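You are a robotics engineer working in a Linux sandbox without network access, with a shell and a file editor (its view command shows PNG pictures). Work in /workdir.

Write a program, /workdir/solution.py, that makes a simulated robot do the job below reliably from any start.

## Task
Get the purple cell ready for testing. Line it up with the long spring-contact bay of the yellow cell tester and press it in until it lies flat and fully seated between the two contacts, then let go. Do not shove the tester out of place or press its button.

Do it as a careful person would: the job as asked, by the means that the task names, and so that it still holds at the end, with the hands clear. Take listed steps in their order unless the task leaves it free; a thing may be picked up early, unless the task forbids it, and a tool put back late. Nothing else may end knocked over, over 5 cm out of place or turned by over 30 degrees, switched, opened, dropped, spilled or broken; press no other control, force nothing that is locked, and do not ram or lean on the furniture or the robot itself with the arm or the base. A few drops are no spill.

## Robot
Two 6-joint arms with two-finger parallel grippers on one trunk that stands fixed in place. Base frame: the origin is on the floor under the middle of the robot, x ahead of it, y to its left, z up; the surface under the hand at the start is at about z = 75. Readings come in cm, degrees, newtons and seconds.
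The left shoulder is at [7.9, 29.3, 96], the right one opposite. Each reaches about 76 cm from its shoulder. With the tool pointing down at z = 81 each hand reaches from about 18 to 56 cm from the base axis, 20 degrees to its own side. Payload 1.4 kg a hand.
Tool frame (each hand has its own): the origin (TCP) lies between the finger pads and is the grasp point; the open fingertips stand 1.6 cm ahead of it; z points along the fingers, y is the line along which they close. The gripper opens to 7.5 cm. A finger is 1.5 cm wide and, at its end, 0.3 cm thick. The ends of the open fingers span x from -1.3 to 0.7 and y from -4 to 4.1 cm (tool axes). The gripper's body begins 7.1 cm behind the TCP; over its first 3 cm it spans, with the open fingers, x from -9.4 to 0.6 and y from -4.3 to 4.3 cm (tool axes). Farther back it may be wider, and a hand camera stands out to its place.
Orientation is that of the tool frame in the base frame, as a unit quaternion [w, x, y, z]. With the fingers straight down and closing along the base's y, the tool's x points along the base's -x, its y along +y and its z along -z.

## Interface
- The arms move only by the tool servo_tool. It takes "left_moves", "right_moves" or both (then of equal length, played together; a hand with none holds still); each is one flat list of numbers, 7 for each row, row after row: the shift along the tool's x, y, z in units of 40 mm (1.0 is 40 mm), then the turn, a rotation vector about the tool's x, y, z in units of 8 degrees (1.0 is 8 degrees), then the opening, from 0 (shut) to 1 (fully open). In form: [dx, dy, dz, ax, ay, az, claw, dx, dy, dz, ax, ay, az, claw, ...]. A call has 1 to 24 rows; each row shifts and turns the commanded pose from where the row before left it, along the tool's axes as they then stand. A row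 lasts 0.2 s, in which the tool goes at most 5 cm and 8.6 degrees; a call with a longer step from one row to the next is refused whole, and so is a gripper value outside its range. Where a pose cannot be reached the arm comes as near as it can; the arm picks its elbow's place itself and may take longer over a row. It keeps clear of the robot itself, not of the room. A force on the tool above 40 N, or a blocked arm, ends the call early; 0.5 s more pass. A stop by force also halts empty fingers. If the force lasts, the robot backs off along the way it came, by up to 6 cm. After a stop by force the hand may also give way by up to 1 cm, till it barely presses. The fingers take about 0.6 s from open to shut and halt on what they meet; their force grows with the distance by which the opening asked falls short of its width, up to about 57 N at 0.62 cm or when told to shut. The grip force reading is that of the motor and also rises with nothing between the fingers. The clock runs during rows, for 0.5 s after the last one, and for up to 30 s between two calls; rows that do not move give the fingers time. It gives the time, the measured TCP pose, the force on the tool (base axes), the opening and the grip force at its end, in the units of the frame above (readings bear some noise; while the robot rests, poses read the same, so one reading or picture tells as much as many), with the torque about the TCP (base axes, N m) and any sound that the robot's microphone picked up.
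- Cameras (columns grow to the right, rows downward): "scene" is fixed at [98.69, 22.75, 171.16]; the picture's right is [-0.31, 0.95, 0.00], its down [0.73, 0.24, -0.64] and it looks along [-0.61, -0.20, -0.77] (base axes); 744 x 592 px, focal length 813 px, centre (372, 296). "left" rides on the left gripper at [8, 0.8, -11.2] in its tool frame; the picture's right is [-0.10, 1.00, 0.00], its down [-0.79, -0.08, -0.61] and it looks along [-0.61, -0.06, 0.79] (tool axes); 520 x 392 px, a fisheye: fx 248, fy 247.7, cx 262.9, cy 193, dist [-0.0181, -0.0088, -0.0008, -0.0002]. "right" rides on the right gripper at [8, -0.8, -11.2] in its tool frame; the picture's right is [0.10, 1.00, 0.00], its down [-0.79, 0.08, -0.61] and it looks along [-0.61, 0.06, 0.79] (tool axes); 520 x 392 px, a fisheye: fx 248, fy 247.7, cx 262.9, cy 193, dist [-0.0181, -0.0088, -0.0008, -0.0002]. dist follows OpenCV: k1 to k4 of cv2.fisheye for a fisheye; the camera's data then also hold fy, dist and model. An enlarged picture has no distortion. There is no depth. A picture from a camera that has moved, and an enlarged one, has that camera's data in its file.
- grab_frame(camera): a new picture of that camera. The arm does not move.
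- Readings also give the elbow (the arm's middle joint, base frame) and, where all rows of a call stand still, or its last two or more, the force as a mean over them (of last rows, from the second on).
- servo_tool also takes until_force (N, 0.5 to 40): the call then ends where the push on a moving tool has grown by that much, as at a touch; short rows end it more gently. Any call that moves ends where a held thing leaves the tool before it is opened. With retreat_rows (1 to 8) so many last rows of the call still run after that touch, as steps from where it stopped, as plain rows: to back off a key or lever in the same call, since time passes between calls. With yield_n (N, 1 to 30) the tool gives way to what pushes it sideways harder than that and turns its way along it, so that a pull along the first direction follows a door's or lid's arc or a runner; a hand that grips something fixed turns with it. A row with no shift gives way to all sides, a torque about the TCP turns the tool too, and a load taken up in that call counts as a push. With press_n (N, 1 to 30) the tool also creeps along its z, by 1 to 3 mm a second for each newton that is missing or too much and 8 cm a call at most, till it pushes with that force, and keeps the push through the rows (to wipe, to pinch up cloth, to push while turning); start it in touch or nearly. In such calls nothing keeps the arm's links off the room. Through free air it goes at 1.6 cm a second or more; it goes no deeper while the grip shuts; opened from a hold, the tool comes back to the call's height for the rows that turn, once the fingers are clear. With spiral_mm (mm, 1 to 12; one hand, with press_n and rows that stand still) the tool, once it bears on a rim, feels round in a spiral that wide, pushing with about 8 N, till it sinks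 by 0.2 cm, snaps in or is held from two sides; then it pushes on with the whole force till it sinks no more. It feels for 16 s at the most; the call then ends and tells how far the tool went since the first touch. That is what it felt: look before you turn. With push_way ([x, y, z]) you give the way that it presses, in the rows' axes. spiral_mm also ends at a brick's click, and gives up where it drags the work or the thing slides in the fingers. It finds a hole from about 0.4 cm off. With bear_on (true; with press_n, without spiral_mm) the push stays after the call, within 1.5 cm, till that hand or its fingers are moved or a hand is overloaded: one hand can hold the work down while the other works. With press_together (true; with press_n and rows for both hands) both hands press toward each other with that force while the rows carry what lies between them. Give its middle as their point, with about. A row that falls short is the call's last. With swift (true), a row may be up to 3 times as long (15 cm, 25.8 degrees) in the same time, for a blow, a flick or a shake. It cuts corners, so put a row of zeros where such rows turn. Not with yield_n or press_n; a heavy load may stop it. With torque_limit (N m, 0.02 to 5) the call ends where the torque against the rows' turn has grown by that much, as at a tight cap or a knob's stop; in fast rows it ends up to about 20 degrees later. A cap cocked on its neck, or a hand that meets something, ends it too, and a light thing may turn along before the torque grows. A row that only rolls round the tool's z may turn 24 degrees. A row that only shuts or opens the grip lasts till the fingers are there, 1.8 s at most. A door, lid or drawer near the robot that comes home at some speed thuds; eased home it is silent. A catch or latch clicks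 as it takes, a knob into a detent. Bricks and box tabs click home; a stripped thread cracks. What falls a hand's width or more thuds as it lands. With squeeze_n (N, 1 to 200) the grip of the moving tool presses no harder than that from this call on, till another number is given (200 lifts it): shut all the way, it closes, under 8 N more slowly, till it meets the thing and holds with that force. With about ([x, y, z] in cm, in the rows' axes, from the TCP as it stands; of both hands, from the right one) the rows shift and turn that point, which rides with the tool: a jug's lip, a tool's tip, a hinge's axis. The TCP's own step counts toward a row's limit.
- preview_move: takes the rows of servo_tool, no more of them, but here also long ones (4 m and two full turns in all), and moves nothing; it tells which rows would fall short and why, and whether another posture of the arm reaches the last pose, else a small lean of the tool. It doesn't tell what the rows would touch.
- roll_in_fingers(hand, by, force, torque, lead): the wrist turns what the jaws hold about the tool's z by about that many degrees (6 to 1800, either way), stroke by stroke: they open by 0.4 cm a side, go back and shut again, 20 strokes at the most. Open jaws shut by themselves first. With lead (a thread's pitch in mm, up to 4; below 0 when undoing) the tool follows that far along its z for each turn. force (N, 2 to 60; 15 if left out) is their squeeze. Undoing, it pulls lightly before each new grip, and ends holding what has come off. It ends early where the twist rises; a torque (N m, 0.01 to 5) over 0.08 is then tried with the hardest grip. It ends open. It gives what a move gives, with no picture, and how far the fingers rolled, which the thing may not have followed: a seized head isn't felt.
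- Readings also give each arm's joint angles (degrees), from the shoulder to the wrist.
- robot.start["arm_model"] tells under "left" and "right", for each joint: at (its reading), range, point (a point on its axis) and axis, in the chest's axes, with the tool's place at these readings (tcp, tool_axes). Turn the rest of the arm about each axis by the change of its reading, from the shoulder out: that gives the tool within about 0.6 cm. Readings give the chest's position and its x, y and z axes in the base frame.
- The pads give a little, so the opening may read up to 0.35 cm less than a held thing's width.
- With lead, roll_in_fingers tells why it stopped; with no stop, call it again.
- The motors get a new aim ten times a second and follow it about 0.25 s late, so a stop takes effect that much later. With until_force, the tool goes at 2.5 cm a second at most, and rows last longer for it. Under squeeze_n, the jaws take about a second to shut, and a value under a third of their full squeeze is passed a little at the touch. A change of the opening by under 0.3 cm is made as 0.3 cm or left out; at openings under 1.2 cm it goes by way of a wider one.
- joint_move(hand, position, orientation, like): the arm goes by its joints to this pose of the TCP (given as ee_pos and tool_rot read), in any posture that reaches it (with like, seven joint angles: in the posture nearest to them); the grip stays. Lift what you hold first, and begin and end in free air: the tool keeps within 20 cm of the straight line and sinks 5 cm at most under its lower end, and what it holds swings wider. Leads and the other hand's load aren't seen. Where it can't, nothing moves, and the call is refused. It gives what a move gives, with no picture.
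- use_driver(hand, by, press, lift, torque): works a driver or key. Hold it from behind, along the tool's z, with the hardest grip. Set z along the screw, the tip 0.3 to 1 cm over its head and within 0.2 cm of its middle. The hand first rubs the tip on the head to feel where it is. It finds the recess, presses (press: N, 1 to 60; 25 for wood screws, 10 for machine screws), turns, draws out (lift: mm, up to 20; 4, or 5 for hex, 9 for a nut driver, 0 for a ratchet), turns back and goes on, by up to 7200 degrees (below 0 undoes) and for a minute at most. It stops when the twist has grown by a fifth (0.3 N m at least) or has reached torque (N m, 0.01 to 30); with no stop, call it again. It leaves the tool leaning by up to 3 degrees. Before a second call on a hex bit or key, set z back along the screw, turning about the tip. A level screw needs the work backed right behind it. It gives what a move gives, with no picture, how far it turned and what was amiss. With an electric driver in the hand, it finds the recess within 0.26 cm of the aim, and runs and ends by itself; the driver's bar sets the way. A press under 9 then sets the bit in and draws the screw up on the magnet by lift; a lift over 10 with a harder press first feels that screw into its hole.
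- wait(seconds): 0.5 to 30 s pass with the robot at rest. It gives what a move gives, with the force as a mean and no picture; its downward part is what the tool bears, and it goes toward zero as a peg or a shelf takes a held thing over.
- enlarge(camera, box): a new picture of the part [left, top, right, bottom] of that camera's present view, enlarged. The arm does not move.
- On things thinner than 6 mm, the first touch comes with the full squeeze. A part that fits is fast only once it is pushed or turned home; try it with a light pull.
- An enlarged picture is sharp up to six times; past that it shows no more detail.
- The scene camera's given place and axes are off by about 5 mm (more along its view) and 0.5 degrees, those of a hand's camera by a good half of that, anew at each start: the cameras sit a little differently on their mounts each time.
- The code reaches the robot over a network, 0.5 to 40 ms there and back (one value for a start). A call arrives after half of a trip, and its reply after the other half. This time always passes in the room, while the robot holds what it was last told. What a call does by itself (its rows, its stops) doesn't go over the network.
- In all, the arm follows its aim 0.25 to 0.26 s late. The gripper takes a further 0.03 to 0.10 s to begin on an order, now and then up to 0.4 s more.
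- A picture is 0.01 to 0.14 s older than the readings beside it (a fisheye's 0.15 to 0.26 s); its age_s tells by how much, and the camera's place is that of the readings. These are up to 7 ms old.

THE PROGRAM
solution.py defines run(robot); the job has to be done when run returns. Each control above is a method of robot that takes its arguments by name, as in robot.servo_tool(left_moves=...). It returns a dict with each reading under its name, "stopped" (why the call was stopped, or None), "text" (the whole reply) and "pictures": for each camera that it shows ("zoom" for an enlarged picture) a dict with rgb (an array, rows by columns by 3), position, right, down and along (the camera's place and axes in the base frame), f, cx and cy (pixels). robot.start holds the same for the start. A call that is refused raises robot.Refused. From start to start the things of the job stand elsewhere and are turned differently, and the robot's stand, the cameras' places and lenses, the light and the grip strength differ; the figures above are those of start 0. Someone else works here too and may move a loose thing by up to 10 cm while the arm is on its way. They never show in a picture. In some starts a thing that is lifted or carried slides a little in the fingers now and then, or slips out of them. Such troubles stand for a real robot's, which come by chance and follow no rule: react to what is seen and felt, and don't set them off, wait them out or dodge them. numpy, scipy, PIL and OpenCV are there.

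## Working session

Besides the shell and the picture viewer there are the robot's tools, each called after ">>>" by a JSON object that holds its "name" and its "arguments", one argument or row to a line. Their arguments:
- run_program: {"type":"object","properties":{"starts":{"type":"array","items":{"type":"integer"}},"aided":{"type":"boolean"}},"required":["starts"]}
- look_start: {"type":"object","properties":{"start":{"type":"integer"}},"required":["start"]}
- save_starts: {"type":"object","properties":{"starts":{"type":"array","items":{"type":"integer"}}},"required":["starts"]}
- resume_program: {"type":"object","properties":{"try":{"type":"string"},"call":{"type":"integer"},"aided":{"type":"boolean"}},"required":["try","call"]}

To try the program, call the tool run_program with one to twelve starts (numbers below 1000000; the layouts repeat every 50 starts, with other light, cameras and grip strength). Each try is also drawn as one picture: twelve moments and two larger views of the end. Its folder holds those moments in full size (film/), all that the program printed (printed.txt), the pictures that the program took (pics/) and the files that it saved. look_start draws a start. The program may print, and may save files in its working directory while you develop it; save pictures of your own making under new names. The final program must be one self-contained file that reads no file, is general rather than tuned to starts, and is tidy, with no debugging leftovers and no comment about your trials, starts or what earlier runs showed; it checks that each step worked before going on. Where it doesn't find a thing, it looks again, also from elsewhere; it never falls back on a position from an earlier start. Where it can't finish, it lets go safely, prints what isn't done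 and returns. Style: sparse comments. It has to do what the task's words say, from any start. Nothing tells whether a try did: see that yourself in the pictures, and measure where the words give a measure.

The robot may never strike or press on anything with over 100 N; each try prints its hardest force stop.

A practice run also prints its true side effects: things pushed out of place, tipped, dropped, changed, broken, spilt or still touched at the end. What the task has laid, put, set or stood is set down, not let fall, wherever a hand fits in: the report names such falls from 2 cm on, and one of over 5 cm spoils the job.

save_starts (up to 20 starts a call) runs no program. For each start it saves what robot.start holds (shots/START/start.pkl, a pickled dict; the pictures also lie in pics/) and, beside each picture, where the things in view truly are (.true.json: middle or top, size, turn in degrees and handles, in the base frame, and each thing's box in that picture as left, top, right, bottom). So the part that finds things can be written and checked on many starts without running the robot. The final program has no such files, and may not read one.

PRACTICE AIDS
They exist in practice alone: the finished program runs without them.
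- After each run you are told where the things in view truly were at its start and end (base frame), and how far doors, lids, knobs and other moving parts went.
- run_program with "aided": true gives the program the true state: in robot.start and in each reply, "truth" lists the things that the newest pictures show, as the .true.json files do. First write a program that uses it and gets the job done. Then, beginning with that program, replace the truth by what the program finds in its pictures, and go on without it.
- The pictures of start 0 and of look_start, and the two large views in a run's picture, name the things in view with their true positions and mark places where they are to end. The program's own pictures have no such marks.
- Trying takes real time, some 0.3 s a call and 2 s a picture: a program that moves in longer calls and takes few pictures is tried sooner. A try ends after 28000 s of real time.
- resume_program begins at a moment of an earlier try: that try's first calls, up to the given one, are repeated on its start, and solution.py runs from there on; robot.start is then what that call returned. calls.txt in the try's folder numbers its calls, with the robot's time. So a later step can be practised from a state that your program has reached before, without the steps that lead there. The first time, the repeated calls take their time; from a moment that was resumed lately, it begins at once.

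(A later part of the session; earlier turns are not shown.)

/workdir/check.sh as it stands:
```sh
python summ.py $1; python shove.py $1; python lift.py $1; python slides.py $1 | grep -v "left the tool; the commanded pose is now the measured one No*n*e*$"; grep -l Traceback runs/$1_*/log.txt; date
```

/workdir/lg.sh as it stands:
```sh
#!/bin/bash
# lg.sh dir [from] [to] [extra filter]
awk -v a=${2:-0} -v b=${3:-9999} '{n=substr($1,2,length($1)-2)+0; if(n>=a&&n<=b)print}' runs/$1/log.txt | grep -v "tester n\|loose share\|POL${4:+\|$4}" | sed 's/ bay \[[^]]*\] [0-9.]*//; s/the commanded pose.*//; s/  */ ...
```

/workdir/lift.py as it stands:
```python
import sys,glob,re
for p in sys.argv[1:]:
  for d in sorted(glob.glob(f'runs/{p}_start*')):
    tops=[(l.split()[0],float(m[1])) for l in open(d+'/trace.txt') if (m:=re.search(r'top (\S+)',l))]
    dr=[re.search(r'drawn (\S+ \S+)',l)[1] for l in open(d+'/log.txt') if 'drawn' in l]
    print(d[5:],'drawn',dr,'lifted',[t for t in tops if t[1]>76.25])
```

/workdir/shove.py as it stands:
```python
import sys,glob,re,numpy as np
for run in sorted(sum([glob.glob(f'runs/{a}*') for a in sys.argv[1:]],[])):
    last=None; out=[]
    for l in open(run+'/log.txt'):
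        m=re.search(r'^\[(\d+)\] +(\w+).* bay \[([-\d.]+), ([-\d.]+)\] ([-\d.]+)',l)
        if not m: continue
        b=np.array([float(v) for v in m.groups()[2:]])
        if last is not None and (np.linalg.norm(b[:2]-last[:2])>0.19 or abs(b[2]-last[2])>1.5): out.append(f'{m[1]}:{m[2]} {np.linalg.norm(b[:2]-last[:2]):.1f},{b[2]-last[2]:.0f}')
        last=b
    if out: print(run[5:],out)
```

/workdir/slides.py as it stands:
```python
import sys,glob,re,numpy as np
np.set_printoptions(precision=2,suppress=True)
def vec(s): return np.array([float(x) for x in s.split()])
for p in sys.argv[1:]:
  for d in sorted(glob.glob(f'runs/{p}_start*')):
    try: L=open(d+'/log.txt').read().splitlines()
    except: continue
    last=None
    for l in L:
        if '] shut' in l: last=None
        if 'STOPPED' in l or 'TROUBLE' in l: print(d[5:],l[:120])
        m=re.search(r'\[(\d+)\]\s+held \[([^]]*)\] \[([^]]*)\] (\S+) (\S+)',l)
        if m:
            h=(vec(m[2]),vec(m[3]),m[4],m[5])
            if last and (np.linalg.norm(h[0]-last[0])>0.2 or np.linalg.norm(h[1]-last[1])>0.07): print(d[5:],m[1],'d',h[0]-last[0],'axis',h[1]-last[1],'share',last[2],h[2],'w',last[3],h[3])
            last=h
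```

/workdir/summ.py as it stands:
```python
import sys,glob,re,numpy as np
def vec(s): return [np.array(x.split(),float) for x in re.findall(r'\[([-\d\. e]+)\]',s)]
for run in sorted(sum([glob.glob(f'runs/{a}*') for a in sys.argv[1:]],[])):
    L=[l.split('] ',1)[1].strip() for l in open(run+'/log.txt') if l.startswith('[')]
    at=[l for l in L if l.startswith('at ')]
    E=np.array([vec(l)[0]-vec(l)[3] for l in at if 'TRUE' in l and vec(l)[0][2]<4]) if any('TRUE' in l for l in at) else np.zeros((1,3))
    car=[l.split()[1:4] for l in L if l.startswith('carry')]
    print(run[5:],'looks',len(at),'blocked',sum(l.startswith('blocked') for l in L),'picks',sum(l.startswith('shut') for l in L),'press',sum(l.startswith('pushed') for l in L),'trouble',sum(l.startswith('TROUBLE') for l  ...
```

>>> {"name": "run_program", "arguments": {
  "starts": [171,181,201,208,223,227,236,205,221,231],
  "aided": true
}}

```text
start 171: the program ran to its end; ended at 123 s after 131 calls; force stops 0; side effects: none; picture: runs/045_start171/film.png
truly, at the start (base frame, cm): lithium cell middle [46.0, 1.2, 75.7], turned -72.0 degrees; tester bay top [55.9, 7.7, 76.2], turned 45.0 degrees; right pad reverse key middle [45.5, -22.1, 77.5], slid to -0.0 (shut 0.0, open 0.2); lithium cell middle [46.5, -18.6, 75.9], turned -129.0 degrees; left pad reverse key middle [49.7, -17.0, 77.5], slid to -0.0 (shut 0.0, open 0.2); remote control lid middle [48.1, -19.8, 77.0], turned to -0.0 degrees (shut 0.0, open 125.0); left pad inner key middle [49.7, -18.9, 77.5], slid to -0.0 (shut 0.0, open 0.2); right pad inner key middle [47.3, -22.1, 77.5], slid to -0.0 (shut 0.0, open 0.2); right pad outer key middle [45.7, -24.0, 77.5], slid to -0.0 (shut 0.0, open 0.2); left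 pad outer key middle [51.6, -16.8, 77.5], slid to -0.0 (shut 0.0, open 0.2); remote control middle [48.2, -20.0, 76.0], turned -129.0 degrees; right pad forward key middle [47.6, -24.0, 77.5], slid to -0.0 (shut 0.0, open 0.2); left pad forward key middle [51.7, -18.7, 77.5], slid to -0.0 (shut 0.0, open 0.2); near small motor middle [47.0, -28.1, 75.8], turned 53.0 degrees; near gear motor middle [46.0, -29.9, 75.5], turned 71.0 degrees; cell tester middle [54.1, 9.6, 76.2], turned 45.0 degrees
truly, at the end (base frame, cm): lithium cell middle [55.8, 7.6, 76.9], turned 44.0 degrees; tester bay top [55.7, 7.7, 76.2], turned 43.0 degrees; test button middle [55.5, 10.9, 76.5], slid to -0.0 (shut 0.0, open 0.2); cell tester middle [53.9, 9.6, 76.2], turned 43.0 degrees; lithium cell middle [29.0, -38.2, 76.1], turned -134.0 degrees; craft stick middle [65.4, -3.9, 75.1], turned -132.0 degrees; craft stick middle [67.8, -2.5, 75.1], turned -125.0 degrees; cell tray middle [30.8, -39.9, 75.7], turned -135.0 degrees; spare motor middle [19.4, -42.1, 75.8], turned -75.0 degrees; craft stick middle [71.1, 1.9, 75.1], turned -127.0 degrees; craft stick middle [70.2, -1.0, 75.1], turned -132.0 degrees; solder coil middle [21.2, -48.1, 75.4], turned -135.0 degrees; left pad outer key middle [51.6, -16.8, 77.5], slid to -0.0 (shut 0.0, open 0.2); left pad reverse key middle [49.7, -17.0, 77.5], slid to -0.0 (shut 0.0, open 0.2); brass tip cleaner middle [29.0, -52.3, 76.1], turned -135.0 degrees; left pad forward key middle [51.7, -18.7, 77.5], slid to -0.0 (shut 0.0, open 0.2)
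truly, parts that move: right pad reverse key slides from 0 (shut) to 2 (open) mm: -0 at the start, -0 to -0 on the way, -0 at the end; left pad reverse key slides from 0 (shut) to 2 (open) mm: -0 at the start, -0 to -0 on the way, -0 at the end; remote control lid turns from 0 (shut) to 125 (open) degrees: -0 at the start, -0 to -0 on the way, -0 at the end; left pad inner key slides from 0 (shut) to 2 (open) mm: -0 at the start, -0 to -0 on the way, -0 at the end; right pad inner key slides from 0 (shut) to 2 (open) mm: -0 at the start, -0 to -0 on the way, -0 at the end; right pad outer key slides from 0 (shut) to 2 (open) mm: -0 at the start, -0 to -0 on the way, -0 at the end; left pad outer key slides from 0 (shut) to 2 (open) mm: -0 at the start, -0 to -0 on the way, -0 at the end; right pad forward key slides from 0 (shut) to 2 (open) mm: -0 at the start, -0 to -0 on the way, -0 at the end
The cell is seated in the tester.
TRUE [ 0.   -0.14  1.9 ] yaw 44.0 bay [55.7, 7.7] 43.0 top 76.2

start 181: the program ran to its end; ended at 79 s after 61 calls; force stops 0; side effects: none; picture: runs/045_start181/film.png
truly, at the start (base frame, cm): lithium cell middle [43.4, -11.6, 75.7], turned 34.0 degrees; tester bay top [59.5, 4.2, 76.2], turned 45.0 degrees; right pad reverse key middle [49.0, -25.7, 77.5], slid to -0.0 (shut 0.0, open 0.2); right pad outer key middle [49.2, -27.5, 77.5], slid to -0.0 (shut 0.0, open 0.2); right pad inner key middle [50.8, -25.6, 77.5], slid to -0.0 (shut 0.0, open 0.2); lithium cell middle [50.0, -22.1, 75.9], turned -129.0 degrees; remote control lid middle [51.7, -23.4, 77.0], turned to -0.0 degrees (shut 0.0, open 125.0); left pad reverse key middle [53.2, -20.5, 77.5], slid to -0.0 (shut 0.0, open 0.2); right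 pad forward key middle [51.1, -27.5, 77.5], slid to -0.0 (shut 0.0, open 0.2); left pad inner key middle [53.3, -22.4, 77.5], slid to -0.0 (shut 0.0, open 0.2); remote control middle [51.7, -23.5, 76.0], turned -129.0 degrees; near gear motor flag middle [47.5, -32.7, 75.5], turned to 0.0 degrees (shut 0.0, open 360.0); left pad outer key middle [55.2, -20.4, 77.5], slid to -0.0 (shut 0.0, open 0.2); lithium cell middle [32.6, -41.8, 76.1], turned -134.0 degrees; left pad forward key middle [55.2, -22.3, 77.5], slid to -0.0 (shut 0.0, open 0.2); near small motor flag middle [50.1, -31.3, 75.8], turned to -0.0 degrees (shut 0.0, open 360.0)
truly, at the end (base frame, cm): lithium cell middle [59.6, 4.1, 76.9], turned 45.0 degrees; tester bay top [59.5, 4.1, 76.2], turned 45.0 degrees; test button middle [59.2, 7.3, 76.5], slid to -0.0 (shut 0.0, open 0.2); cell tester middle [57.7, 5.9, 76.2], turned 45.0 degrees; craft stick offcut middle [72.6, 5.5, 75.1], turned -35.0 degrees; craft stick middle [68.9, -7.4, 75.1], turned -132.0 degrees; craft stick middle [71.3, -6.0, 75.1], turned -125.0 degrees; craft stick middle [74.7, -1.7, 75.1], turned -127.0 degrees; craft stick middle [73.8, -4.6, 75.1], turned -132.0 degrees; lithium cell middle [32.6, -41.8, 76.1], turned -134.0 degrees; spare motor middle [23.0, -45.6, 75.8], turned -75.0 degrees; cell tray middle [34.3, -43.5, 75.7], turned -135.0 degrees; left pad outer key middle [55.2, -20.4, 77.5], slid to -0.0 (shut 0.0, open 0.2); solder coil middle [24.8, -51.6, 75.4], turned -135.0 degrees; left pad reverse key middle [53.2, -20.5, 77.5], slid to -0.0 (shut 0.0, open 0.2); left pad forward key middle [55.2, -22.3, 77.5], slid to -0.0 (shut 0.0, open 0.2)
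truly, parts that move: right pad reverse key slides from 0 (shut) to 2 (open) mm: -0 at the start, -0 to -0 on the way, -0 at the end; right pad outer key slides from 0 (shut) to 2 (open) mm: -0 at the start, -0 to -0 on the way, -0 at the end; right pad inner key slides from 0 (shut) to 2 (open) mm: -0 at the start, -0 to -0 on the way, -0 at the end; remote control lid turns from 0 (shut) to 125 (open) degrees: -0 at the start, -0 to -0 on the way, -0 at the end; left pad reverse key slides from 0 (shut) to 2 (open) mm: -0 at the start, -0 to -0 on the way, -0 at the end; right pad forward key slides from 0 (shut) to 2 (open) mm: -0 at the start, -0 to -0 on the way, -0 at the end; left pad inner key slides from 0 (shut) to 2 (open) mm: -0 at the start, -0 to -0 on the way, -0 at the end; near gear motor flag turns from 0 (shut) to 360 (open) degrees: 0 at the start, 0 to 0 on the way, 0 at the end
The cell is seated in the tester.
TRUE [ 0.07 -0.07  1.9 ] yaw 45.0 bay [59.5, 4.1] 45.0 top 76.2

start 201: the program ran to its end; ended at 143 s after 122 calls; force stops 0; side effects: none; picture: runs/045_start201/film.png
truly, at the start (base frame, cm): lithium cell middle [44.5, -8.1, 75.7], turned 131.0 degrees; tester bay top [59.5, 4.2, 76.2], turned 45.0 degrees; right pad reverse key middle [49.0, -25.7, 77.5], slid to -0.0 (shut 0.0, open 0.2); right pad outer key middle [49.2, -27.5, 77.5], slid to -0.0 (shut 0.0, open 0.2); lithium cell middle [50.0, -22.1, 75.9], turned -129.0 degrees; right pad inner key middle [50.8, -25.7, 77.5], slid to -0.0 (shut 0.0, open 0.2); remote control lid middle [51.6, -23.4, 77.0], turned to -0.0 degrees (shut 0.0, open 125.0); left pad reverse key middle [53.2, -20.6, 77.5], slid to -0.0 (shut 0.0, open 0.2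); right pad forward key middle [51.1, -27.5, 77.5], slid to -0.0 (shut 0.0, open 0.2); left pad inner key middle [53.3, -22.4, 77.5], slid to -0.0 (shut 0.0, open 0.2); remote control middle [51.7, -23.5, 76.0], turned -129.0 degrees; left pad outer key middle [55.2, -20.4, 77.5], slid to -0.0 (shut 0.0, open 0.2); near gear motor flag middle [47.5, -32.7, 75.5], turned to 0.0 degrees (shut 0.0, open 360.0); left pad forward key middle [55.2, -22.3, 77.5], slid to -0.0 (shut 0.0, open 0.2); lithium cell middle [32.6, -41.8, 76.1], turned -134.0 degrees; near small motor flag middle [50.1, -31.3, 75.8], turned to -0.0 degrees (shut 0.0, open 360.0)
truly, at the end (base frame, cm): lithium cell middle [59.4, 4.2, 76.9], turned 45.0 degrees; tester bay top [59.4, 4.2, 76.2], turned 45.0 degrees; test button middle [59.1, 7.4, 76.5], slid to -0.0 (shut 0.0, open 0.2); cell tester middle [57.6, 6.1, 76.2], turned 45.0 degrees; craft stick middle [74.7, -1.7, 75.1], turned -127.0 degrees; lithium cell middle [32.6, -41.8, 76.1], turned -134.0 degrees; spare motor middle [22.9, -45.6, 75.8], turned -75.0 degrees; cell tray middle [34.3, -43.5, 75.7], turned -135.0 degrees; left pad outer key middle [55.2, -20.4, 77.5], slid to -0.0 (shut 0.0, open 0.2); solder coil middle [24.7, -51.6, 75.4], turned -135.0 degrees; left pad reverse key middle [53.2, -20.6, 77.5], slid to -0.0 (shut 0.0, open 0.2); cardboard plate middle [84.1, 6.4, 75.1], turned -131.0 degrees; left pad forward key middle [55.2, -22.3, 77.5], slid to -0.0 (shut 0.0, open 0.2); spare motor middle [16.2, -53.0, 75.8], turned -155.0 degrees; left pad inner key middle [53.3, -22.4, 77.5], slid to -0.0 (shut 0.0, open 0.2); lithium cell middle [50.0, -22.1, 75.9], turned -129.0 degrees
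truly, parts that move: right pad reverse key slides from 0 (shut) to 2 (open) mm: -0 at the start, -0 to -0 on the way, -0 at the end; right pad outer key slides from 0 (shut) to 2 (open) mm: -0 at the start, -0 to -0 on the way, -0 at the end; right pad inner key slides from 0 (shut) to 2 (open) mm: -0 at the start, -0 to -0 on the way, -0 at the end; remote control lid turns from 0 (shut) to 125 (open) degrees: -0 at the start, -0 to -0 on the way, -0 at the end; left pad reverse key slides from 0 (shut) to 2 (open) mm: -0 at the start, -0 to -0 on the way, -0 at the end; right pad forward key slides from 0 (shut) to 2 (open) mm: -0 at the start, -0 to -0 on the way, -0 at the end; left pad inner key slides from 0 (shut) to 2 (open) mm: -0 at the start, -0 to -0 on the way, -0 at the end; left pad outer key slides from 0 (shut) to 2 (open) mm: -0 at the start, -0 to -0 on the way, -0 at the end
The cell is seated in the tester.
TRUE [0.  0.  1.9] yaw 45.0 bay [59.4, 4.2] 45.0 top 76.2

start 208: the program ran to its end; ended at 80 s after 67 calls; force stops 0; side effects: none; picture: runs/045_start208/film.png
truly, at the start (base frame, cm): lithium cell middle [41.7, -9.3, 75.7], turned 62.0 degrees; tester bay top [55.9, 0.6, 76.2], turned 45.0 degrees; right pad reverse key middle [45.5, -29.2, 77.5], slid to -0.0 (shut 0.0, open 0.2); lithium cell middle [46.5, -25.7, 75.9], turned -129.0 degrees; left pad reverse key middle [49.7, -24.1, 77.5], slid to -0.0 (shut 0.0, open 0.2); remote control lid middle [48.1, -26.9, 77.0], turned to -0.0 degrees (shut 0.0, open 125.0); right pad inner key middle [47.3, -29.2, 77.5], slid to -0.0 (shut 0.0, open 0.2); right pad outer key middle [45.7, -31.1, 77.5], slid to -0.0 (shut 0.0, open 0.2); left pad inner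 key middle [49.7, -25.9, 77.5], slid to -0.0 (shut 0.0, open 0.2); left pad outer key middle [51.6, -23.9, 77.5], slid to -0.0 (shut 0.0, open 0.2); remote control middle [48.2, -27.1, 76.0], turned -129.0 degrees; right pad forward key middle [47.6, -31.0, 77.5], slid to -0.0 (shut 0.0, open 0.2); left pad forward key middle [51.7, -25.8, 77.5], slid to -0.0 (shut 0.0, open 0.2); near gear motor flag middle [43.9, -36.2, 75.5], turned to 0.0 degrees (shut 0.0, open 360.0); near small motor flag middle [46.6, -34.9, 75.8], turned to -0.0 degrees (shut 0.0, open 360.0); near small motor middle [47.0, -35.2, 75.8], turned 53.0 degrees
truly, at the end (base frame, cm): lithium cell middle [55.8, 0.7, 76.9], turned 45.0 degrees; tester bay top [55.7, 0.8, 76.2], turned 45.0 degrees; test button middle [55.4, 3.9, 76.5], slid to -0.0 (shut 0.0, open 0.2); cell tester middle [53.9, 2.6, 76.2], turned 45.0 degrees; craft stick middle [65.4, -10.9, 75.1], turned -132.0 degrees; craft stick middle [67.8, -9.5, 75.1], turned -125.0 degrees; craft stick middle [71.1, -5.2, 75.1], turned -127.0 degrees; craft stick middle [70.2, -8.1, 75.1], turned -132.0 degrees; lithium cell middle [29.0, -45.3, 76.1], turned -134.0 degrees; cell tray middle [30.8, -47.0, 75.7], turned -135.0 degrees; spare motor middle [19.4, -49.2, 75.8], turned -75.0 degrees; left pad outer key middle [51.6, -23.9, 77.5], slid to -0.0 (shut 0.0, open 0.2); left pad reverse key middle [49.7, -24.1, 77.5], slid to -0.0 (shut 0.0, open 0.2); right pad outer key middle [45.7, -31.1, 77.5], slid to -0.0 (shut 0.0, open 0.2); near gear motor flag middle [43.9, -36.2, 75.5], turned to 0.0 degrees (shut 0.0, open 360.0); right pad reverse key middle [45.5, -29.2, 77.5], slid to -0.0 (shut 0.0, open 0.2)
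truly, parts that move: right pad reverse key slides from 0 (shut) to 2 (open) mm: -0 at the start, -0 to -0 on the way, -0 at the end; left pad reverse key slides from 0 (shut) to 2 (open) mm: -0 at the start, -0 to -0 on the way, -0 at the end; remote control lid turns from 0 (shut) to 125 (open) degrees: -0 at the start, -0 to -0 on the way, -0 at the end; right pad inner key slides from 0 (shut) to 2 (open) mm: -0 at the start, -0 to -0 on the way, -0 at the end; right pad outer key slides from 0 (shut) to 2 (open) mm: -0 at the start, -0 to -0 on the way, -0 at the end; left pad inner key slides from 0 (shut) to 2 (open) mm: -0 at the start, -0 to -0 on the way, -0 at the end; left pad outer key slides from 0 (shut) to 2 (open) mm: -0 at the start, -0 to -0 on the way, -0 at the end; right pad forward key slides from 0 (shut) to 2 (open) mm: -0 at the start, -0 to -0 on the way, -0 at the end
The cell is seated in the tester.
TRUE [-0.   -0.14  1.9 ] yaw 45.0 bay [55.7, 0.8] 45.0 top 76.2

start 223: the program ran to its end; ended at 135 s after 105 calls; force stops 0; side effects: none; picture: runs/045_start223/film.png
truly, at the start (base frame, cm): lithium cell middle [43.8, -13.6, 75.7], turned -124.0 degrees; tester bay top [59.5, 4.2, 76.2], turned 45.0 degrees; brass tip cleaner middle [32.5, -55.9, 76.1], turned -135.0 degrees; solder coil middle [24.7, -51.6, 75.4], turned -135.0 degrees; soldering iron middle [30.6, -65.6, 78.9], turned -127.0 degrees; spare motor middle [22.9, -45.6, 75.8], turned -75.0 degrees; cell tray middle [34.3, -43.5, 75.7], turned -135.0 degrees; lithium cell middle [32.6, -41.8, 76.1], turned -134.0 degrees; soldering iron stand middle [30.1, -65.3, 77.4], turned -127.0 degrees; spare motor middle [16.2, -53.0, 75.8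], turned -155.0 degrees; wire snippet middle [15.9, -59.0, 75.1], turned -10.0 degrees; soldering iron cord middle [29.1, -72.7, 75.7]; wire snippet middle [10.7, -56.6, 75.1], turned -165.0 degrees; cell charger middle [53.0, -60.1, 76.2], turned -129.0 degrees; soldering station switch middle [28.2, -81.0, 77.2], turned to -13.0 degrees (shut -13.0, open 13.0); cell tester middle [57.6, 6.0, 76.2], turned 45.0 degrees
truly, at the end (base frame, cm): lithium cell middle [59.5, 4.1, 76.9], turned 45.0 degrees; tester bay top [59.5, 4.1, 76.2], turned 45.0 degrees; test button middle [59.1, 7.3, 76.5], slid to -0.0 (shut 0.0, open 0.2); cell tester middle [57.7, 6.0, 76.2], turned 45.0 degrees; craft stick middle [68.9, -7.4, 75.1], turned -132.0 degrees; craft stick middle [71.3, -6.0, 75.1], turned -125.0 degrees; craft stick middle [74.7, -1.7, 75.1], turned -127.0 degrees; craft stick middle [73.8, -4.6, 75.1], turned -132.0 degrees; lithium cell middle [32.6, -41.8, 76.1], turned -134.0 degrees; spare motor middle [22.9, -45.6, 75.8], turned -75.0 degrees; cell tray middle [34.3, -43.5, 75.7], turned -135.0 degrees; solder coil middle [24.7, -51.6, 75.4], turned -135.0 degrees; left pad outer key middle [55.2, -20.4, 77.5], slid to -0.0 (shut 0.0, open 0.2); left pad reverse key middle [53.2, -20.6, 77.5], slid to -0.0 (shut 0.0, open 0.2); cardboard plate middle [84.1, 6.4, 75.1], turned -131.0 degrees; spare motor middle [16.2, -53.0, 75.8], turned -155.0 degrees
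truly, parts that move: soldering station switch turns from -13 (shut) to 13 (open) degrees: -13 at the start, -13 to -13 on the way, -13 at the end; right pad outer key slides from 0 (shut) to 2 (open) mm: -0 at the start, -0 to -0 on the way, -0 at the end; near small motor flag turns from 0 (shut) to 360 (open) degrees: -0 at the start, -0 to -0 on the way, -0 at the end; right pad reverse key slides from 0 (shut) to 2 (open) mm: -0 at the start, -0 to -0 on the way, -0 at the end; right pad forward key slides from 0 (shut) to 2 (open) mm: -0 at the start, -0 to -0 on the way, -0 at the end; right pad inner key slides from 0 (shut) to 2 (open) mm: -0 at the start, -0 to -0 on the way, -0 at the end; remote control lid turns from 0 (shut) to 125 (open) degrees: -0 at the start, -0 to -0 on the way, -0 at the end; left pad inner key slides from 0 (shut) to 2 (open) mm: -0 at the start, -0 to -0 on the way, -0 at the end
The cell is seated in the tester.
TRUE [0.  0.  1.9] yaw 45.0 bay [59.5, 4.1] 45.0 top 76.2

start 227: the program ran to its end; ended at 160 s after 134 calls; force stops 0; side effects: none; picture: runs/045_start227/film.png
truly, at the start (base frame, cm): lithium cell middle [41.6, -14.8, 75.7], turned 146.0 degrees; tester bay top [55.9, 0.6, 76.2], turned 45.0 degrees; right pad reverse key middle [45.5, -29.2, 77.5], slid to -0.0 (shut 0.0, open 0.2); lithium cell middle [46.5, -25.7, 75.9], turned -129.0 degrees; left pad reverse key middle [49.7, -24.1, 77.5], slid to -0.0 (shut 0.0, open 0.2); remote control lid middle [48.1, -26.9, 77.0], turned to -0.0 degrees (shut 0.0, open 125.0); right pad inner key middle [47.3, -29.2, 77.5], slid to -0.0 (shut 0.0, open 0.2); right pad outer key middle [45.7, -31.1, 77.5], slid to -0.0 (shut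 0.0, open 0.2); left pad inner key middle [49.7, -26.0, 77.5], slid to -0.0 (shut 0.0, open 0.2); left pad outer key middle [51.6, -23.9, 77.5], slid to -0.0 (shut 0.0, open 0.2); right pad forward key middle [47.6, -31.0, 77.5], slid to -0.0 (shut 0.0, open 0.2); remote control middle [48.2, -27.1, 76.0], turned -129.0 degrees; left pad forward key middle [51.7, -25.8, 77.5], slid to -0.0 (shut 0.0, open 0.2); near small motor flag middle [46.6, -34.9, 75.8], turned to -0.0 degrees (shut 0.0, open 360.0); near small motor middle [47.0, -35.2, 75.8], turned 53.0 degrees; near gear motor middle [46.0, -37.0, 75.5], turned 71.0 degrees
truly, at the end (base frame, cm): lithium cell middle [55.9, 0.6, 76.9], turned 45.0 degrees; tester bay top [55.9, 0.6, 76.2], turned 45.0 degrees; test button middle [55.6, 3.8, 76.5], slid to -0.0 (shut 0.0, open 0.2); cell tester middle [54.1, 2.5, 76.2], turned 45.0 degrees; craft stick offcut middle [69.1, 1.9, 75.1], turned -35.0 degrees; craft stick middle [65.4, -11.0, 75.1], turned -132.0 degrees; craft stick middle [67.8, -9.5, 75.1], turned -125.0 degrees; lithium cell middle [29.0, -45.3, 76.1], turned -134.0 degrees; cell tray middle [30.8, -47.0, 75.7], turned -135.0 degrees; spare motor middle [19.4, -49.2, 75.8], turned -75.0 degrees; left pad outer key middle [51.6, -23.9, 77.5], slid to -0.0 (shut 0.0, open 0.2); left pad reverse key middle [49.7, -24.1, 77.5], slid to -0.0 (shut 0.0, open 0.2); cardboard plate middle [80.6, 2.8, 75.1], turned -131.0 degrees; left pad forward key middle [51.7, -25.8, 77.5], slid to -0.0 (shut 0.0, open 0.2); right pad outer key middle [45.7, -31.1, 77.5], slid to -0.0 (shut 0.0, open 0.2); right pad reverse key middle [45.5, -29.2, 77.5], slid to -0.0 (shut 0.0, open 0.2)
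truly, parts that move: right pad reverse key slides from 0 (shut) to 2 (open) mm: -0 at the start, -0 to -0 on the way, -0 at the end; left pad reverse key slides from 0 (shut) to 2 (open) mm: -0 at the start, -0 to -0 on the way, -0 at the end; remote control lid turns from 0 (shut) to 125 (open) degrees: -0 at the start, -0 to -0 on the way, -0 at the end; right pad inner key slides from 0 (shut) to 2 (open) mm: -0 at the start, -0 to -0 on the way, -0 at the end; right pad outer key slides from 0 (shut) to 2 (open) mm: -0 at the start, -0 to -0 on the way, -0 at the end; left pad inner key slides from 0 (shut) to 2 (open) mm: -0 at the start, -0 to -0 on the way, -0 at the end; left pad outer key slides from 0 (shut) to 2 (open) mm: -0 at the start, -0 to -0 on the way, -0 at the end; right pad forward key slides from 0 (shut) to 2 (open) mm: -0 at the start, -0 to -0 on the way, -0 at the end
The cell is seated in the tester.
TRUE [0.  0.  1.9] yaw 45.0 bay [55.9, 0.6] 45.0 top 76.2

start 236: the program ran to its end; ended at 130 s after 103 calls; force stops 0; side effects: none; picture: runs/045_start236/film.png
truly, at the start (base frame, cm): lithium cell middle [43.8, -13.2, 75.7], turned -38.0 degrees; tester bay top [55.9, 0.6, 76.2], turned 45.0 degrees; right pad reverse key middle [45.5, -29.2, 77.5], slid to -0.0 (shut 0.0, open 0.2); cell tester middle [54.1, 2.5, 76.2], turned 45.0 degrees; test button middle [55.6, 3.8, 76.5], slid to -0.0 (shut 0.0, open 0.2); lithium cell middle [46.5, -25.7, 75.9], turned -129.0 degrees; left pad reverse key middle [49.7, -24.1, 77.5], slid to -0.0 (shut 0.0, open 0.2); right pad outer key middle [45.7, -31.1, 77.5], slid to -0.0 (shut 0.0, open 0.2); right pad inner key middle [47.3, -29.2, 77.5], slid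 to -0.0 (shut 0.0, open 0.2); remote control lid middle [48.1, -26.9, 77.0], turned to -0.0 degrees (shut 0.0, open 125.0); left pad inner key middle [49.7, -25.9, 77.5], slid to -0.0 (shut 0.0, open 0.2); right pad forward key middle [47.6, -31.0, 77.5], slid to -0.0 (shut 0.0, open 0.2); left pad outer key middle [51.6, -23.9, 77.5], slid to -0.0 (shut 0.0, open 0.2); remote control middle [48.2, -27.1, 76.0], turned -129.0 degrees; left pad forward key middle [51.7, -25.8, 77.5], slid to -0.0 (shut 0.0, open 0.2); near gear motor flag middle [43.9, -36.2, 75.5], turned to 0.0 degrees (shut 0.0, open 360.0)
truly, at the end (base frame, cm): lithium cell middle [55.9, 0.6, 76.9], turned 45.0 degrees; tester bay top [55.9, 0.6, 76.2], turned 45.0 degrees; test button middle [55.6, 3.8, 76.5], slid to -0.0 (shut 0.0, open 0.2); cell tester middle [54.1, 2.5, 76.2], turned 45.0 degrees; craft stick middle [71.1, -5.2, 75.1], turned -127.0 degrees; lithium cell middle [29.0, -45.3, 76.1], turned -134.0 degrees; cell tray middle [30.8, -47.0, 75.7], turned -135.0 degrees; spare motor middle [19.4, -49.2, 75.8], turned -75.0 degrees; left pad outer key middle [51.6, -23.9, 77.5], slid to -0.0 (shut 0.0, open 0.2); right pad outer key middle [45.7, -31.1, 77.5], slid to -0.0 (shut 0.0, open 0.2); left pad reverse key middle [49.7, -24.1, 77.5], slid to -0.0 (shut 0.0, open 0.2); near gear motor flag middle [43.9, -36.2, 75.5], turned to 0.0 degrees (shut 0.0, open 360.0); right pad reverse key middle [45.5, -29.2, 77.5], slid to -0.0 (shut 0.0, open 0.2); near gear motor middle [46.0, -37.0, 75.5], turned 71.0 degrees; right pad forward key middle [47.6, -31.0, 77.5], slid to -0.0 (shut 0.0, open 0.2); cardboard plate middle [80.6, 2.8, 75.1], turned -131.0 degrees
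truly, parts that move: right pad reverse key slides from 0 (shut) to 2 (open) mm: -0 at the start, -0 to -0 on the way, -0 at the end; test button slides from 0 (shut) to 2 (open) mm: -0 at the start, -0 to -0 on the way, -0 at the end; left pad reverse key slides from 0 (shut) to 2 (open) mm: -0 at the start, -0 to -0 on the way, -0 at the end; right pad outer key slides from 0 (shut) to 2 (open) mm: -0 at the start, -0 to -0 on the way, -0 at the end; right pad inner key slides from 0 (shut) to 2 (open) mm: -0 at the start, -0 to -0 on the way, -0 at the end; remote control lid turns from 0 (shut) to 125 (open) degrees: -0 at the start, -0 to -0 on the way, -0 at the end; left pad inner key slides from 0 (shut) to 2 (open) mm: -0 at the start, -0 to -0 on the way, -0 at the end; right pad forward key slides from 0 (shut) to 2 (open) mm: -0 at the start, -0 to -0 on the way, -0 at the end
The cell is seated in the tester.
TRUE [0.  0.  1.9] yaw 45.0 bay [55.9, 0.6] 45.0 top 76.2

start 205: the program ran to its end; ended at 88 s after 74 calls; force stops 0; side effects: none; picture: runs/045_start205/film.png
truly, at the start (base frame, cm): lithium cell middle [31.4, -11.7, 75.7], turned 64.0 degrees; tester bay top [45.3, 4.2, 76.2], turned 45.0 degrees; test button middle [45.0, 7.4, 76.5], slid to -0.0 (shut 0.0, open 0.2); cell tester middle [43.5, 6.0, 76.2], turned 45.0 degrees; right pad reverse key middle [34.9, -25.7, 77.5], slid to -0.0 (shut 0.0, open 0.2); right pad inner key middle [36.7, -25.7, 77.5], slid to -0.0 (shut 0.0, open 0.2); left pad reverse key middle [39.0, -20.6, 77.5], slid to -0.0 (shut 0.0, open 0.2); right pad outer key middle [35.1, -27.5, 77.5], slid to -0.0 (shut 0.0, open 0.2); remote control lid middle [37.5, -23.4, 77.0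], turned to -0.0 degrees (shut 0.0, open 125.0); left pad inner key middle [39.1, -22.4, 77.5], slid to -0.0 (shut 0.0, open 0.2); lithium cell middle [35.9, -22.1, 75.9], turned -129.0 degrees; right pad forward key middle [36.9, -27.5, 77.5], slid to -0.0 (shut 0.0, open 0.2); left pad outer key middle [41.0, -20.4, 77.5], slid to -0.0 (shut 0.0, open 0.2); left pad forward key middle [41.1, -22.3, 77.5], slid to -0.0 (shut 0.0, open 0.2); remote control middle [37.6, -23.5, 76.0], turned -129.0 degrees; near small motor flag middle [36.0, -31.3, 75.8], turned to -0.0 degrees (shut 0.0, open 360.0)
truly, at the end (base frame, cm): lithium cell middle [45.3, 4.2, 76.9], turned 44.0 degrees; tester bay top [45.3, 4.2, 76.2], turned 45.0 degrees; test button middle [45.0, 7.3, 76.5], slid to -0.0 (shut 0.0, open 0.2); cell tester middle [43.5, 6.0, 76.2], turned 45.0 degrees; craft stick offcut middle [58.5, 5.4, 75.1], turned -35.0 degrees; craft stick middle [54.8, -7.4, 75.1], turned -132.0 degrees; right pad outer key middle [35.1, -27.5, 77.5], slid to -0.0 (shut 0.0, open 0.2); lithium cell middle [18.4, -41.8, 76.1], turned -134.0 degrees; near gear motor flag middle [33.3, -32.7, 75.5], turned to 0.0 degrees (shut 0.0, open 360.0); right pad reverse key middle [34.9, -25.7, 77.5], slid to -0.0 (shut 0.0, open 0.2); near gear motor middle [35.4, -33.5, 75.5], turned 71.0 degrees; right pad forward key middle [36.9, -27.5, 77.5], slid to -0.0 (shut 0.0, open 0.2); cell tray middle [20.2, -43.5, 75.7], turned -135.0 degrees; near small motor flag middle [36.0, -31.3, 75.8], turned to -0.0 degrees (shut 0.0, open 360.0); near small motor middle [36.4, -31.7, 75.8], turned 53.0 degrees; right pad inner key middle [36.7, -25.7, 77.5], slid to -0.0 (shut 0.0, open 0.2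)
truly, parts that move: test button slides from 0 (shut) to 2 (open) mm: -0 at the start, -0 to -0 on the way, -0 at the end; right pad reverse key slides from 0 (shut) to 2 (open) mm: -0 at the start, -0 to -0 on the way, -0 at the end; right pad inner key slides from 0 (shut) to 2 (open) mm: -0 at the start, -0 to -0 on the way, -0 at the end; left pad reverse key slides from 0 (shut) to 2 (open) mm: -0 at the start, -0 to -0 on the way, -0 at the end; right pad outer key slides from 0 (shut) to 2 (open) mm: -0 at the start, -0 to -0 on the way, -0 at the end; remote control lid turns from 0 (shut) to 125 (open) degrees: -0 at the start, -0 to -0 on the way, -0 at the end; left pad inner key slides from 0 (shut) to 2 (open) mm: -0 at the start, -0 to -0 on the way, -0 at the end; right pad forward key slides from 0 (shut) to 2 (open) mm: -0 at the start, -0 to -0 on the way, -0 at the end
The cell is seated in the tester.
TRUE [0.  0.  1.9] yaw 44.0 bay [45.3, 4.2] 45.0 top 76.2

start 221: the program ran to its end; ended at 123 s after 124 calls; force stops 0; side effects: none; picture: runs/045_start221/film.png
truly, at the start (base frame, cm): lithium cell middle [46.0, 1.2, 75.7], turned -72.0 degrees; tester bay top [55.9, 7.7, 76.2], turned 45.0 degrees; right pad reverse key middle [45.5, -22.2, 77.5], slid to -0.0 (shut 0.0, open 0.2); lithium cell middle [46.5, -18.6, 75.9], turned -129.0 degrees; right pad outer key middle [45.7, -24.0, 77.5], slid to -0.0 (shut 0.0, open 0.2); right pad inner key middle [47.3, -22.1, 77.5], slid to -0.0 (shut 0.0, open 0.2); remote control lid middle [48.1, -19.8, 77.0], turned to -0.0 degrees (shut 0.0, open 125.0); left pad reverse key middle [49.7, -17.0, 77.5], slid to -0.0 (shut 0.0, open 0.2); left pad inner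 key middle [49.7, -18.9, 77.5], slid to -0.0 (shut 0.0, open 0.2); right pad forward key middle [47.6, -24.0, 77.5], slid to -0.0 (shut 0.0, open 0.2); remote control middle [48.2, -20.0, 76.0], turned -129.0 degrees; left pad outer key middle [51.6, -16.8, 77.5], slid to -0.0 (shut 0.0, open 0.2); left pad forward key middle [51.7, -18.8, 77.5], slid to -0.0 (shut 0.0, open 0.2); near gear motor flag middle [43.9, -29.2, 75.5], turned to 0.0 degrees (shut 0.0, open 360.0); near small motor flag middle [46.6, -27.8, 75.8], turned to -0.0 degrees (shut 0.0, open 360.0); near small motor middle [47.0, -28.1, 75.8], turned 53.0 degrees
truly, at the end (base frame, cm): lithium cell middle [56.0, 7.6, 76.9], turned 45.0 degrees; tester bay top [55.9, 7.7, 76.2], turned 45.0 degrees; test button middle [55.6, 10.9, 76.5], slid to -0.0 (shut 0.0, open 0.2); cell tester middle [54.1, 9.5, 76.2], turned 45.0 degrees; lithium cell middle [29.0, -38.2, 76.1], turned -134.0 degrees; craft stick middle [65.4, -3.9, 75.1], turned -132.0 degrees; craft stick middle [67.8, -2.5, 75.1], turned -125.0 degrees; cell tray middle [30.8, -40.0, 75.7], turned -135.0 degrees; spare motor middle [19.4, -42.1, 75.8], turned -75.0 degrees; solder coil middle [21.2, -48.1, 75.4], turned -135.0 degrees; left pad outer key middle [51.6, -16.8, 77.5], slid to -0.0 (shut 0.0, open 0.2); left pad reverse key middle [49.7, -17.0, 77.5], slid to -0.0 (shut 0.0, open 0.2); brass tip cleaner middle [29.0, -52.3, 76.1], turned -135.0 degrees; spare motor middle [12.7, -49.5, 75.8], turned -155.0 degrees; near gear motor flag middle [43.9, -29.2, 75.5], turned to 0.0 degrees (shut 0.0, open 360.0); left pad forward key middle [51.7, -18.8, 77.5], slid to -0.0 (shut 0.0, open 0.2)
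truly, parts that move: right pad reverse key slides from 0 (shut) to 2 (open) mm: -0 at the start, -0 to -0 on the way, -0 at the end; right pad outer key slides from 0 (shut) to 2 (open) mm: -0 at the start, -0 to -0 on the way, -0 at the end; right pad inner key slides from 0 (shut) to 2 (open) mm: -0 at the start, -0 to -0 on the way, -0 at the end; remote control lid turns from 0 (shut) to 125 (open) degrees: -0 at the start, -0 to -0 on the way, -0 at the end; left pad reverse key slides from 0 (shut) to 2 (open) mm: -0 at the start, -0 to -0 on the way, -0 at the end; left pad inner key slides from 0 (shut) to 2 (open) mm: -0 at the start, -0 to -0 on the way, -0 at the end; right pad forward key slides from 0 (shut) to 2 (open) mm: -0 at the start, -0 to -0 on the way, -0 at the end; left pad outer key slides from 0 (shut) to 2 (open) mm: -0 at the start, -0 to -0 on the way, -0 at the end
The cell is seated in the tester.
TRUE [ 0.   -0.14  1.9 ] yaw 45.0 bay [55.9, 7.7] 45.0 top 76.2

start 231: the program ran to its end; ended at 145 s after 125 calls; force stops 0; side effects: none; picture: runs/045_start231/film.png
truly, at the start (base frame, cm): lithium cell middle [43.4, -11.6, 75.7], turned 33.0 degrees; tester bay top [59.5, 4.2, 76.2], turned 45.0 degrees; right pad reverse key middle [49.0, -25.7, 77.5], slid to -0.0 (shut 0.0, open 0.2); right pad outer key middle [49.2, -27.5, 77.5], slid to -0.0 (shut 0.0, open 0.2); lithium cell middle [50.0, -22.1, 75.9], turned -129.0 degrees; right pad inner key middle [50.8, -25.7, 77.5], slid to -0.0 (shut 0.0, open 0.2); remote control lid middle [51.6, -23.4, 77.0], turned to -0.0 degrees (shut 0.0, open 125.0); left pad reverse key middle [53.2, -20.6, 77.5], slid to -0.0 (shut 0.0, open 0.2); left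 pad inner key middle [53.3, -22.4, 77.5], slid to -0.0 (shut 0.0, open 0.2); right pad forward key middle [51.1, -27.5, 77.5], slid to -0.0 (shut 0.0, open 0.2); remote control middle [51.7, -23.5, 76.0], turned -129.0 degrees; left pad outer key middle [55.2, -20.4, 77.5], slid to -0.0 (shut 0.0, open 0.2); left pad forward key middle [55.2, -22.3, 77.5], slid to -0.0 (shut 0.0, open 0.2); near gear motor flag middle [47.5, -32.7, 75.5], turned to 0.0 degrees (shut 0.0, open 360.0); near small motor flag middle [50.1, -31.3, 75.8], turned to -0.0 degrees (shut 0.0, open 360.0); near small motor middle [50.5, -31.7, 75.8], turned 53.0 degrees
truly, at the end (base frame, cm): lithium cell middle [59.5, 4.2, 76.9], turned 45.0 degrees; tester bay top [59.4, 4.2, 76.2], turned 45.0 degrees; test button middle [59.1, 7.4, 76.5], slid to -0.0 (shut 0.0, open 0.2); cell tester middle [57.6, 6.0, 76.2], turned 45.0 degrees; craft stick middle [68.9, -7.4, 75.1], turned -132.0 degrees; craft stick middle [71.3, -6.0, 75.1], turned -125.0 degrees; craft stick middle [74.7, -1.7, 75.1], turned -127.0 degrees; lithium cell middle [32.6, -41.8, 76.1], turned -134.0 degrees; craft stick middle [73.8, -4.6, 75.1], turned -132.0 degrees; spare motor middle [22.9, -45.6, 75.8], turned -75.0 degrees; cell tray middle [34.3, -43.5, 75.7], turned -135.0 degrees; solder coil middle [24.7, -51.6, 75.4], turned -135.0 degrees; left pad outer key middle [55.2, -20.4, 77.5], slid to -0.0 (shut 0.0, open 0.2); left pad reverse key middle [53.2, -20.6, 77.5], slid to -0.0 (shut 0.0, open 0.2); spare motor middle [16.2, -53.0, 75.8], turned -155.0 degrees; left pad forward key middle [55.2, -22.3, 77.5], slid to -0.0 (shut 0.0, open 0.2)
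truly, parts that move: right pad reverse key slides from 0 (shut) to 2 (open) mm: -0 at the start, -0 to -0 on the way, -0 at the end; right pad outer key slides from 0 (shut) to 2 (open) mm: -0 at the start, -0 to -0 on the way, -0 at the end; right pad inner key slides from 0 (shut) to 2 (open) mm: -0 at the start, -0 to -0 on the way, -0 at the end; remote control lid turns from 0 (shut) to 125 (open) degrees: -0 at the start, -0 to -0 on the way, -0 at the end; left pad reverse key slides from 0 (shut) to 2 (open) mm: -0 at the start, -0 to -0 on the way, -0 at the end; left pad inner key slides from 0 (shut) to 2 (open) mm: -0 at the start, -0 to -0 on the way, -0 at the end; right pad forward key slides from 0 (shut) to 2 (open) mm: -0 at the start, -0 to -0 on the way, -0 at the end; left pad outer key slides from 0 (shut) to 2 (open) mm: -0 at the start, -0 to -0 on the way, -0 at the end
The cell is seated in the tester.
TRUE [ 0.07 -0.07  1.9 ] yaw 45.0 bay [59.4, 4.2] 45.0 top 76.2
```

```bash
cd /workdir && ./check.sh 045; for d in runs/045_*; do awk -v d=$(basename $d) '/carry/{c=$3" "$4} /astride/{a=$0} /touch/{t=$0} /pushed/{print d, c, "|", substr(t,1,32), "|", $0}' $d/log.txt | sed 's/ bay \[[^]]*\] [0-9.]*//; s/  */ /g; s/ top.*//' | cut -c1-200; done; ./lg.sh 045_start231 | grep -v "held\| at " | cut -c1-140 | tail -50
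```

```text
045_start171 looks 38 blocked 3 picks 1 press 1 trouble 0 err [ 0.15 -0.04 -0.14] grip [-1, 12, -13] minshare 0.61
045_start181 looks 3 blocked 0 picks 1 press 1 trouble 0 err [ 0.05  0.02 -0.02] grip [1, -24, -6] minshare 0.57
045_start201 looks 14 blocked 1 picks 2 press 1 trouble 0 err [0.1  0.02 0.02] grip [1, -24, -7] minshare 0.5
045_start205 looks 7 blocked 0 picks 1 press 1 trouble 0 err [0.01 0.06 0.  ] grip [1, 0, -5] minshare 0.56
045_start208 looks 8 blocked 0 picks 1 press 1 trouble 0 err [ 0.01 -0.02 -0.02] grip [1, -20, -6] minshare 0.54
045_start221 looks 32 blocked 2 picks 1 press 1 trouble 0 err [ 0.2  -0.06 -0.17] grip [-1, 12, -12] minshare 0.59
045_start223 looks 6 blocked 0 picks 2 press 1 trouble 0 err [ 0.02 -0.04 -0.09] grip [1, -24, -6] minshare 0.53
045_start227 looks 9 blocked 0 picks 2 press 1 trouble 1 err [-0.04 -0.01 -0.  ] grip [1, -20, -6] minshare 0.5
045_start231 looks 18 blocked 1 picks 2 press 1 trouble 0 err [0.08 0.02 0.04] grip [1, -24, -7] minshare 0.47
045_start236 looks 6 blocked 0 picks 2 press 1 trouble 0 err [-0.07 -0.01 -0.04] grip [1, -20, -6] minshare 0.57
045_start208 ['51:drawn 0.3,-1']
045_start171 drawn ['2.82 0.69', '2.78 0.74', '1.9 0.65'] lifted []
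045_start181 drawn ['2.31 0.75'] lifted []
045_start201 drawn ['2.22 0.91'] lifted []
045_start205 drawn ['1.79 1.03'] lifted []
045_start208 drawn ['2.19 0.57'] lifted []
045_start221 drawn ['2.73 0.95', '2.76 0.78', '2.01 0.99'] lifted []
045_start223 drawn ['2.01 0.89'] lifted []
045_start227 drawn ['1.94 0.77'] lifted []
045_start231 drawn ['2.2 0.67'] lifted []
045_start236 drawn ['2.22 0.98'] lifted []
045_start227 [68] TROUBLE the cell is not where it was TRUE [-23.26   8.84   0.7 ] yaw 46.0 bay [55.9, 0.6] 45.0 top 76.2
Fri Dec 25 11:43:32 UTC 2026
045_start171 -1.0 12 | [124] touch [-0.03 0.13 -0.31] | [125] pushed [-0.06 0.08 -1.14] [ 0.14 3.44 3.59 0.16 3.31 -0.78] 11.83 0.89 TRUE [ 0. -0.14 1.9 ] yaw 44.0
045_start181 1.0 -24 | [54] touch [ 0.02 -0.13 -0.03] [ | [55] pushed [-0.22 0.16 -1.16] [ 0.42 3.2 5.28 2.62 -1.9 0.63] 12.68 0.83 TRUE [ 0. -0.14 1.9 ] yaw 45.0
045_start201 1.0 -24 | [115] touch [-0.01 0.11 -0.05] | [116] pushed [-0.37 0.33 -1.21] [ 0.26 3.32 4.1 3.42 -1.69 0.61] 12.31 0.86 TRUE [ 0.07 -0.07 1.9 ] yaw 45.0
045_start205 1.0 0 | [67] touch [ 0. 0.19 -0.3 ] [ | [68] pushed [-0.13 0.41 -1.1 ] [ 0.1 3.59 2.34 0.68 -2.36 0.16] 11.6 0.8 TRUE [0. 0. 1.9] yaw 44.0
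045_start208 1.0 -20 | [60] touch [-0.04 0.14 0.14] [ | [61] pushed [-0.28 0.3 -0.8 ] [ 0.1 3.1 5.9 0.53 -2.29 0.33] 13.32 0.7 TRUE [-0. -0.14 1.9 ] yaw 45.0
045_start221 -1.0 12 | [117] touch [-0.1 0.09 -0.2 ] | [118] pushed [-0.04 0.22 -1.13] [ 0.29 3.35 3.37 0.26 2.87 -0.45] 11.31 0.89 TRUE [ 0. -0.14 1.9 ] yaw 45.0
045_start223 1.0 -24 | [98] touch [-0.01 0.08 -0.17] [ | [99] pushed [-0.28 0.6 -1.29] [ 0.33 3.71 4.02 2.73 -2.22 0.58] 13.03 0.7 TRUE [0. 0. 1.9] yaw 45.0
045_start227 1.0 -20 | [127] touch [-0.03 -0.15 -0.16] | [128] pushed [-0.29 0.49 -1.59] [ 0.21 2.8 5.53 1.82 -2.36 0.68] 12.36 0.82 TRUE [0. 0. 1.9] yaw 45.0
045_start231 1.0 -24 | [118] touch [-0.07 0.07 -0.18] | [119] pushed [-0.26 0.21 -1.05] [ 0.17 3.28 4.91 1.94 -2.39 0.47] 13.28 0.67 TRUE [ 0. -0.14 1.9 ] yaw 45.0
045_start236 1.0 -20 | [96] touch [-0.08 0.08 -0.4 ] [ | [97] pushed [-0.24 0.17 -1.02] [ 0.2 3.26 5.11 2.1 -2.35 0.81] 13.07 0.84 TRUE [0. 0. 1.9] yaw 45.0
[2] tester [58.9 3.63 75. ] [ 0.7 0.71 -0. ]
[3] cell [ 43.35 -12.21 76.61] [ 0.83 0.55 -0.01] 2.2
[4] plan right -1 0 -6 (array([36.51, -6.43, 75.7 ]), array([ 0.7 , 0.71, -0. ]))
[7] cell [ 43.89 -10.98 75.7 ] [0.84 0.54 0.01] 3.3
[9] cell [ 43.83 -11.03 75.56] [0.84 0.54 0.01] 5.0
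[14] cell [ 43.94 -11.2 75.64] [0.85 0.53 0.02] 6.3
[16] down [-0.1 -0.06 0.5 ] [-0.18 0.77 0.19 -0.42 -0.07 -0.2 ] 2.1
[17] down [-0.12 -0.04 0.02] [-0.17 0.87 -0.2 -0.2 0. -0.19] 0.6
[18] down [-0.1 -0.08 -0.06] [-0.13 1.27 -0.15 -0.88 0.21 -0.14] 3.8
[19] down [-0.11 -0.06 -0.09] [-0.12 1.74 -0.08 -1.65 0.21 -0.13] 4.1
[21] shut 1.31 [-0.17 0.01 0.01] TRUE [-22.56 0.07 0.7 ] yaw 34.0 top 76.2
[26] carry -1.0 0 -4.888067973318981 TRUE [-22.7 -0.07 4.5 ] yaw 33.0 top 76.2
[30] down [-0.13 -0.05 1.01] [ 0.03 0.63 -0.39 0.19 0.16 -0.24] -0.5
[31] down [-0.1 0.04 0.76] [-0.07 0.84 -0.38 -0.11 0.29 -0.19] 1.0
[32] down [0. 0.04 0.33] [-0.11 0.78 -0.34 -0.06 0.3 -0.22] 2.1
[33] down [-0.02 0.07 -0.09] [-0.13 0.75 -0.35 0.03 -0.07 -0.41] 1.9
[34] down [-0.01 0.07 -0.12] [-0.26 1.23 -0.23 -0.47 -0.3 -0.53] 3.1
[35] down [-0.03 0.05 -0.14] [-0.35 1.72 -0.1 -1.05 -0.26 -0.22] 5.6
[43] tester [58.89 3.63 75. ] [ 0.7 0.71 -0. ]
[44] cell [36.13 -7.63 76.58] [ 0.68 0.73 -0.01] 6.9
[44] plan left 1 0 -6 None
[48] cell [35.75 -7.03 76.14] [ 0.68 0.73 -0. ] 6.3
[50] cell [36.05 -6.84 76.05] [ 0.68 0.73 -0.03] 7.1
[53] cell [36.05 -6.82 76.06] [ 0.68 0.73 -0.03] 7.4
[56] down [-0.11 0.08 0.4 ] [-0.1 0.52 0.09 -0.15 -0.25 -0.3 ] 1.2
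[57] down [-0.13 0.27 -0.07] [-0.01 0.57 -0.05 -0.63 -0.22 -0.21] 1.3
[58] down [ 0.06 -0.1 -0.32] [-0.02 0.69 0.15 -0.72 -0.2 -0.16] 2.1
[59] down [ 0.1 -0.07 -0.34] [ 0.05 1.24 0. -0.71 -0.12 -0.14] 4.0
[60] down [ 0.06 -0.08 -0.37] [-0.04 1.49 0.38 -1.18 -0.34 -0.26] 3.5
[62] shut 1.31 [ 0.09 -0.03 -0.26] TRUE [-24.4 8.56 0.7 ] yaw 45.0 top 76.2
[67] carry 1.0 -24 -6.7288794472652445 TRUE [-24.32 8.77 4.5 ] yaw 45.0 top 76.2
[96] blocked [-0. -0.06 2.93] -0.021131617148879015 [0.08 0. 0.03]
[110] drawn 2.2 0.67 [-0.25 0.23 0.77] TRUE [0. 0. 2.5] yaw 45.0 top 76.2
[114] free [0.01 0.01 2.62] [1. 0.01 0.01] 0.88
[114] cell [59.22 4.21 77.72] [ 0.71 0.7 -0.06] 7.4
[114] on tester [-0.03 -0.01 2.49] [ 1. -0. -0.03] 0.97 TRUE [0. 0. 2.5] yaw 45.0 top 76.2
[117] astride [-0.1 0.05 0.74] 0.9 TRUE [0. 0. 2.5] yaw 45.0 top 76.2
[118] touch [-0.07 0.07 -0.18] [-0.11 0.9 -0.05 -0.53 -0.36 -0.28] 1.9 TRUE [0. 0. 2.4] yaw 46.0 top 76.2
[119] pushed [-0.26 0.21 -1.05] [ 0.17 3.28 4.91 1.94 -2.39 0.47] 13.28 0.67 TRUE [ 0. -0.14 1.9 ] yaw 45.0 top 76.2
[124] free [-0.21 -0.05 1.85] [0.99 0.03 0.12] 0.88
[124] cell [59.3 4.14 76.98] [ 0.71 0.7 -0.06] 7.2
[124] on tester [-0.11 -0.08 1.75] [ 1. -0. -0.03] 0.98 TRUE [ 0.07 -0.07 1.9 ] yaw 45.0 top 76.2
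```

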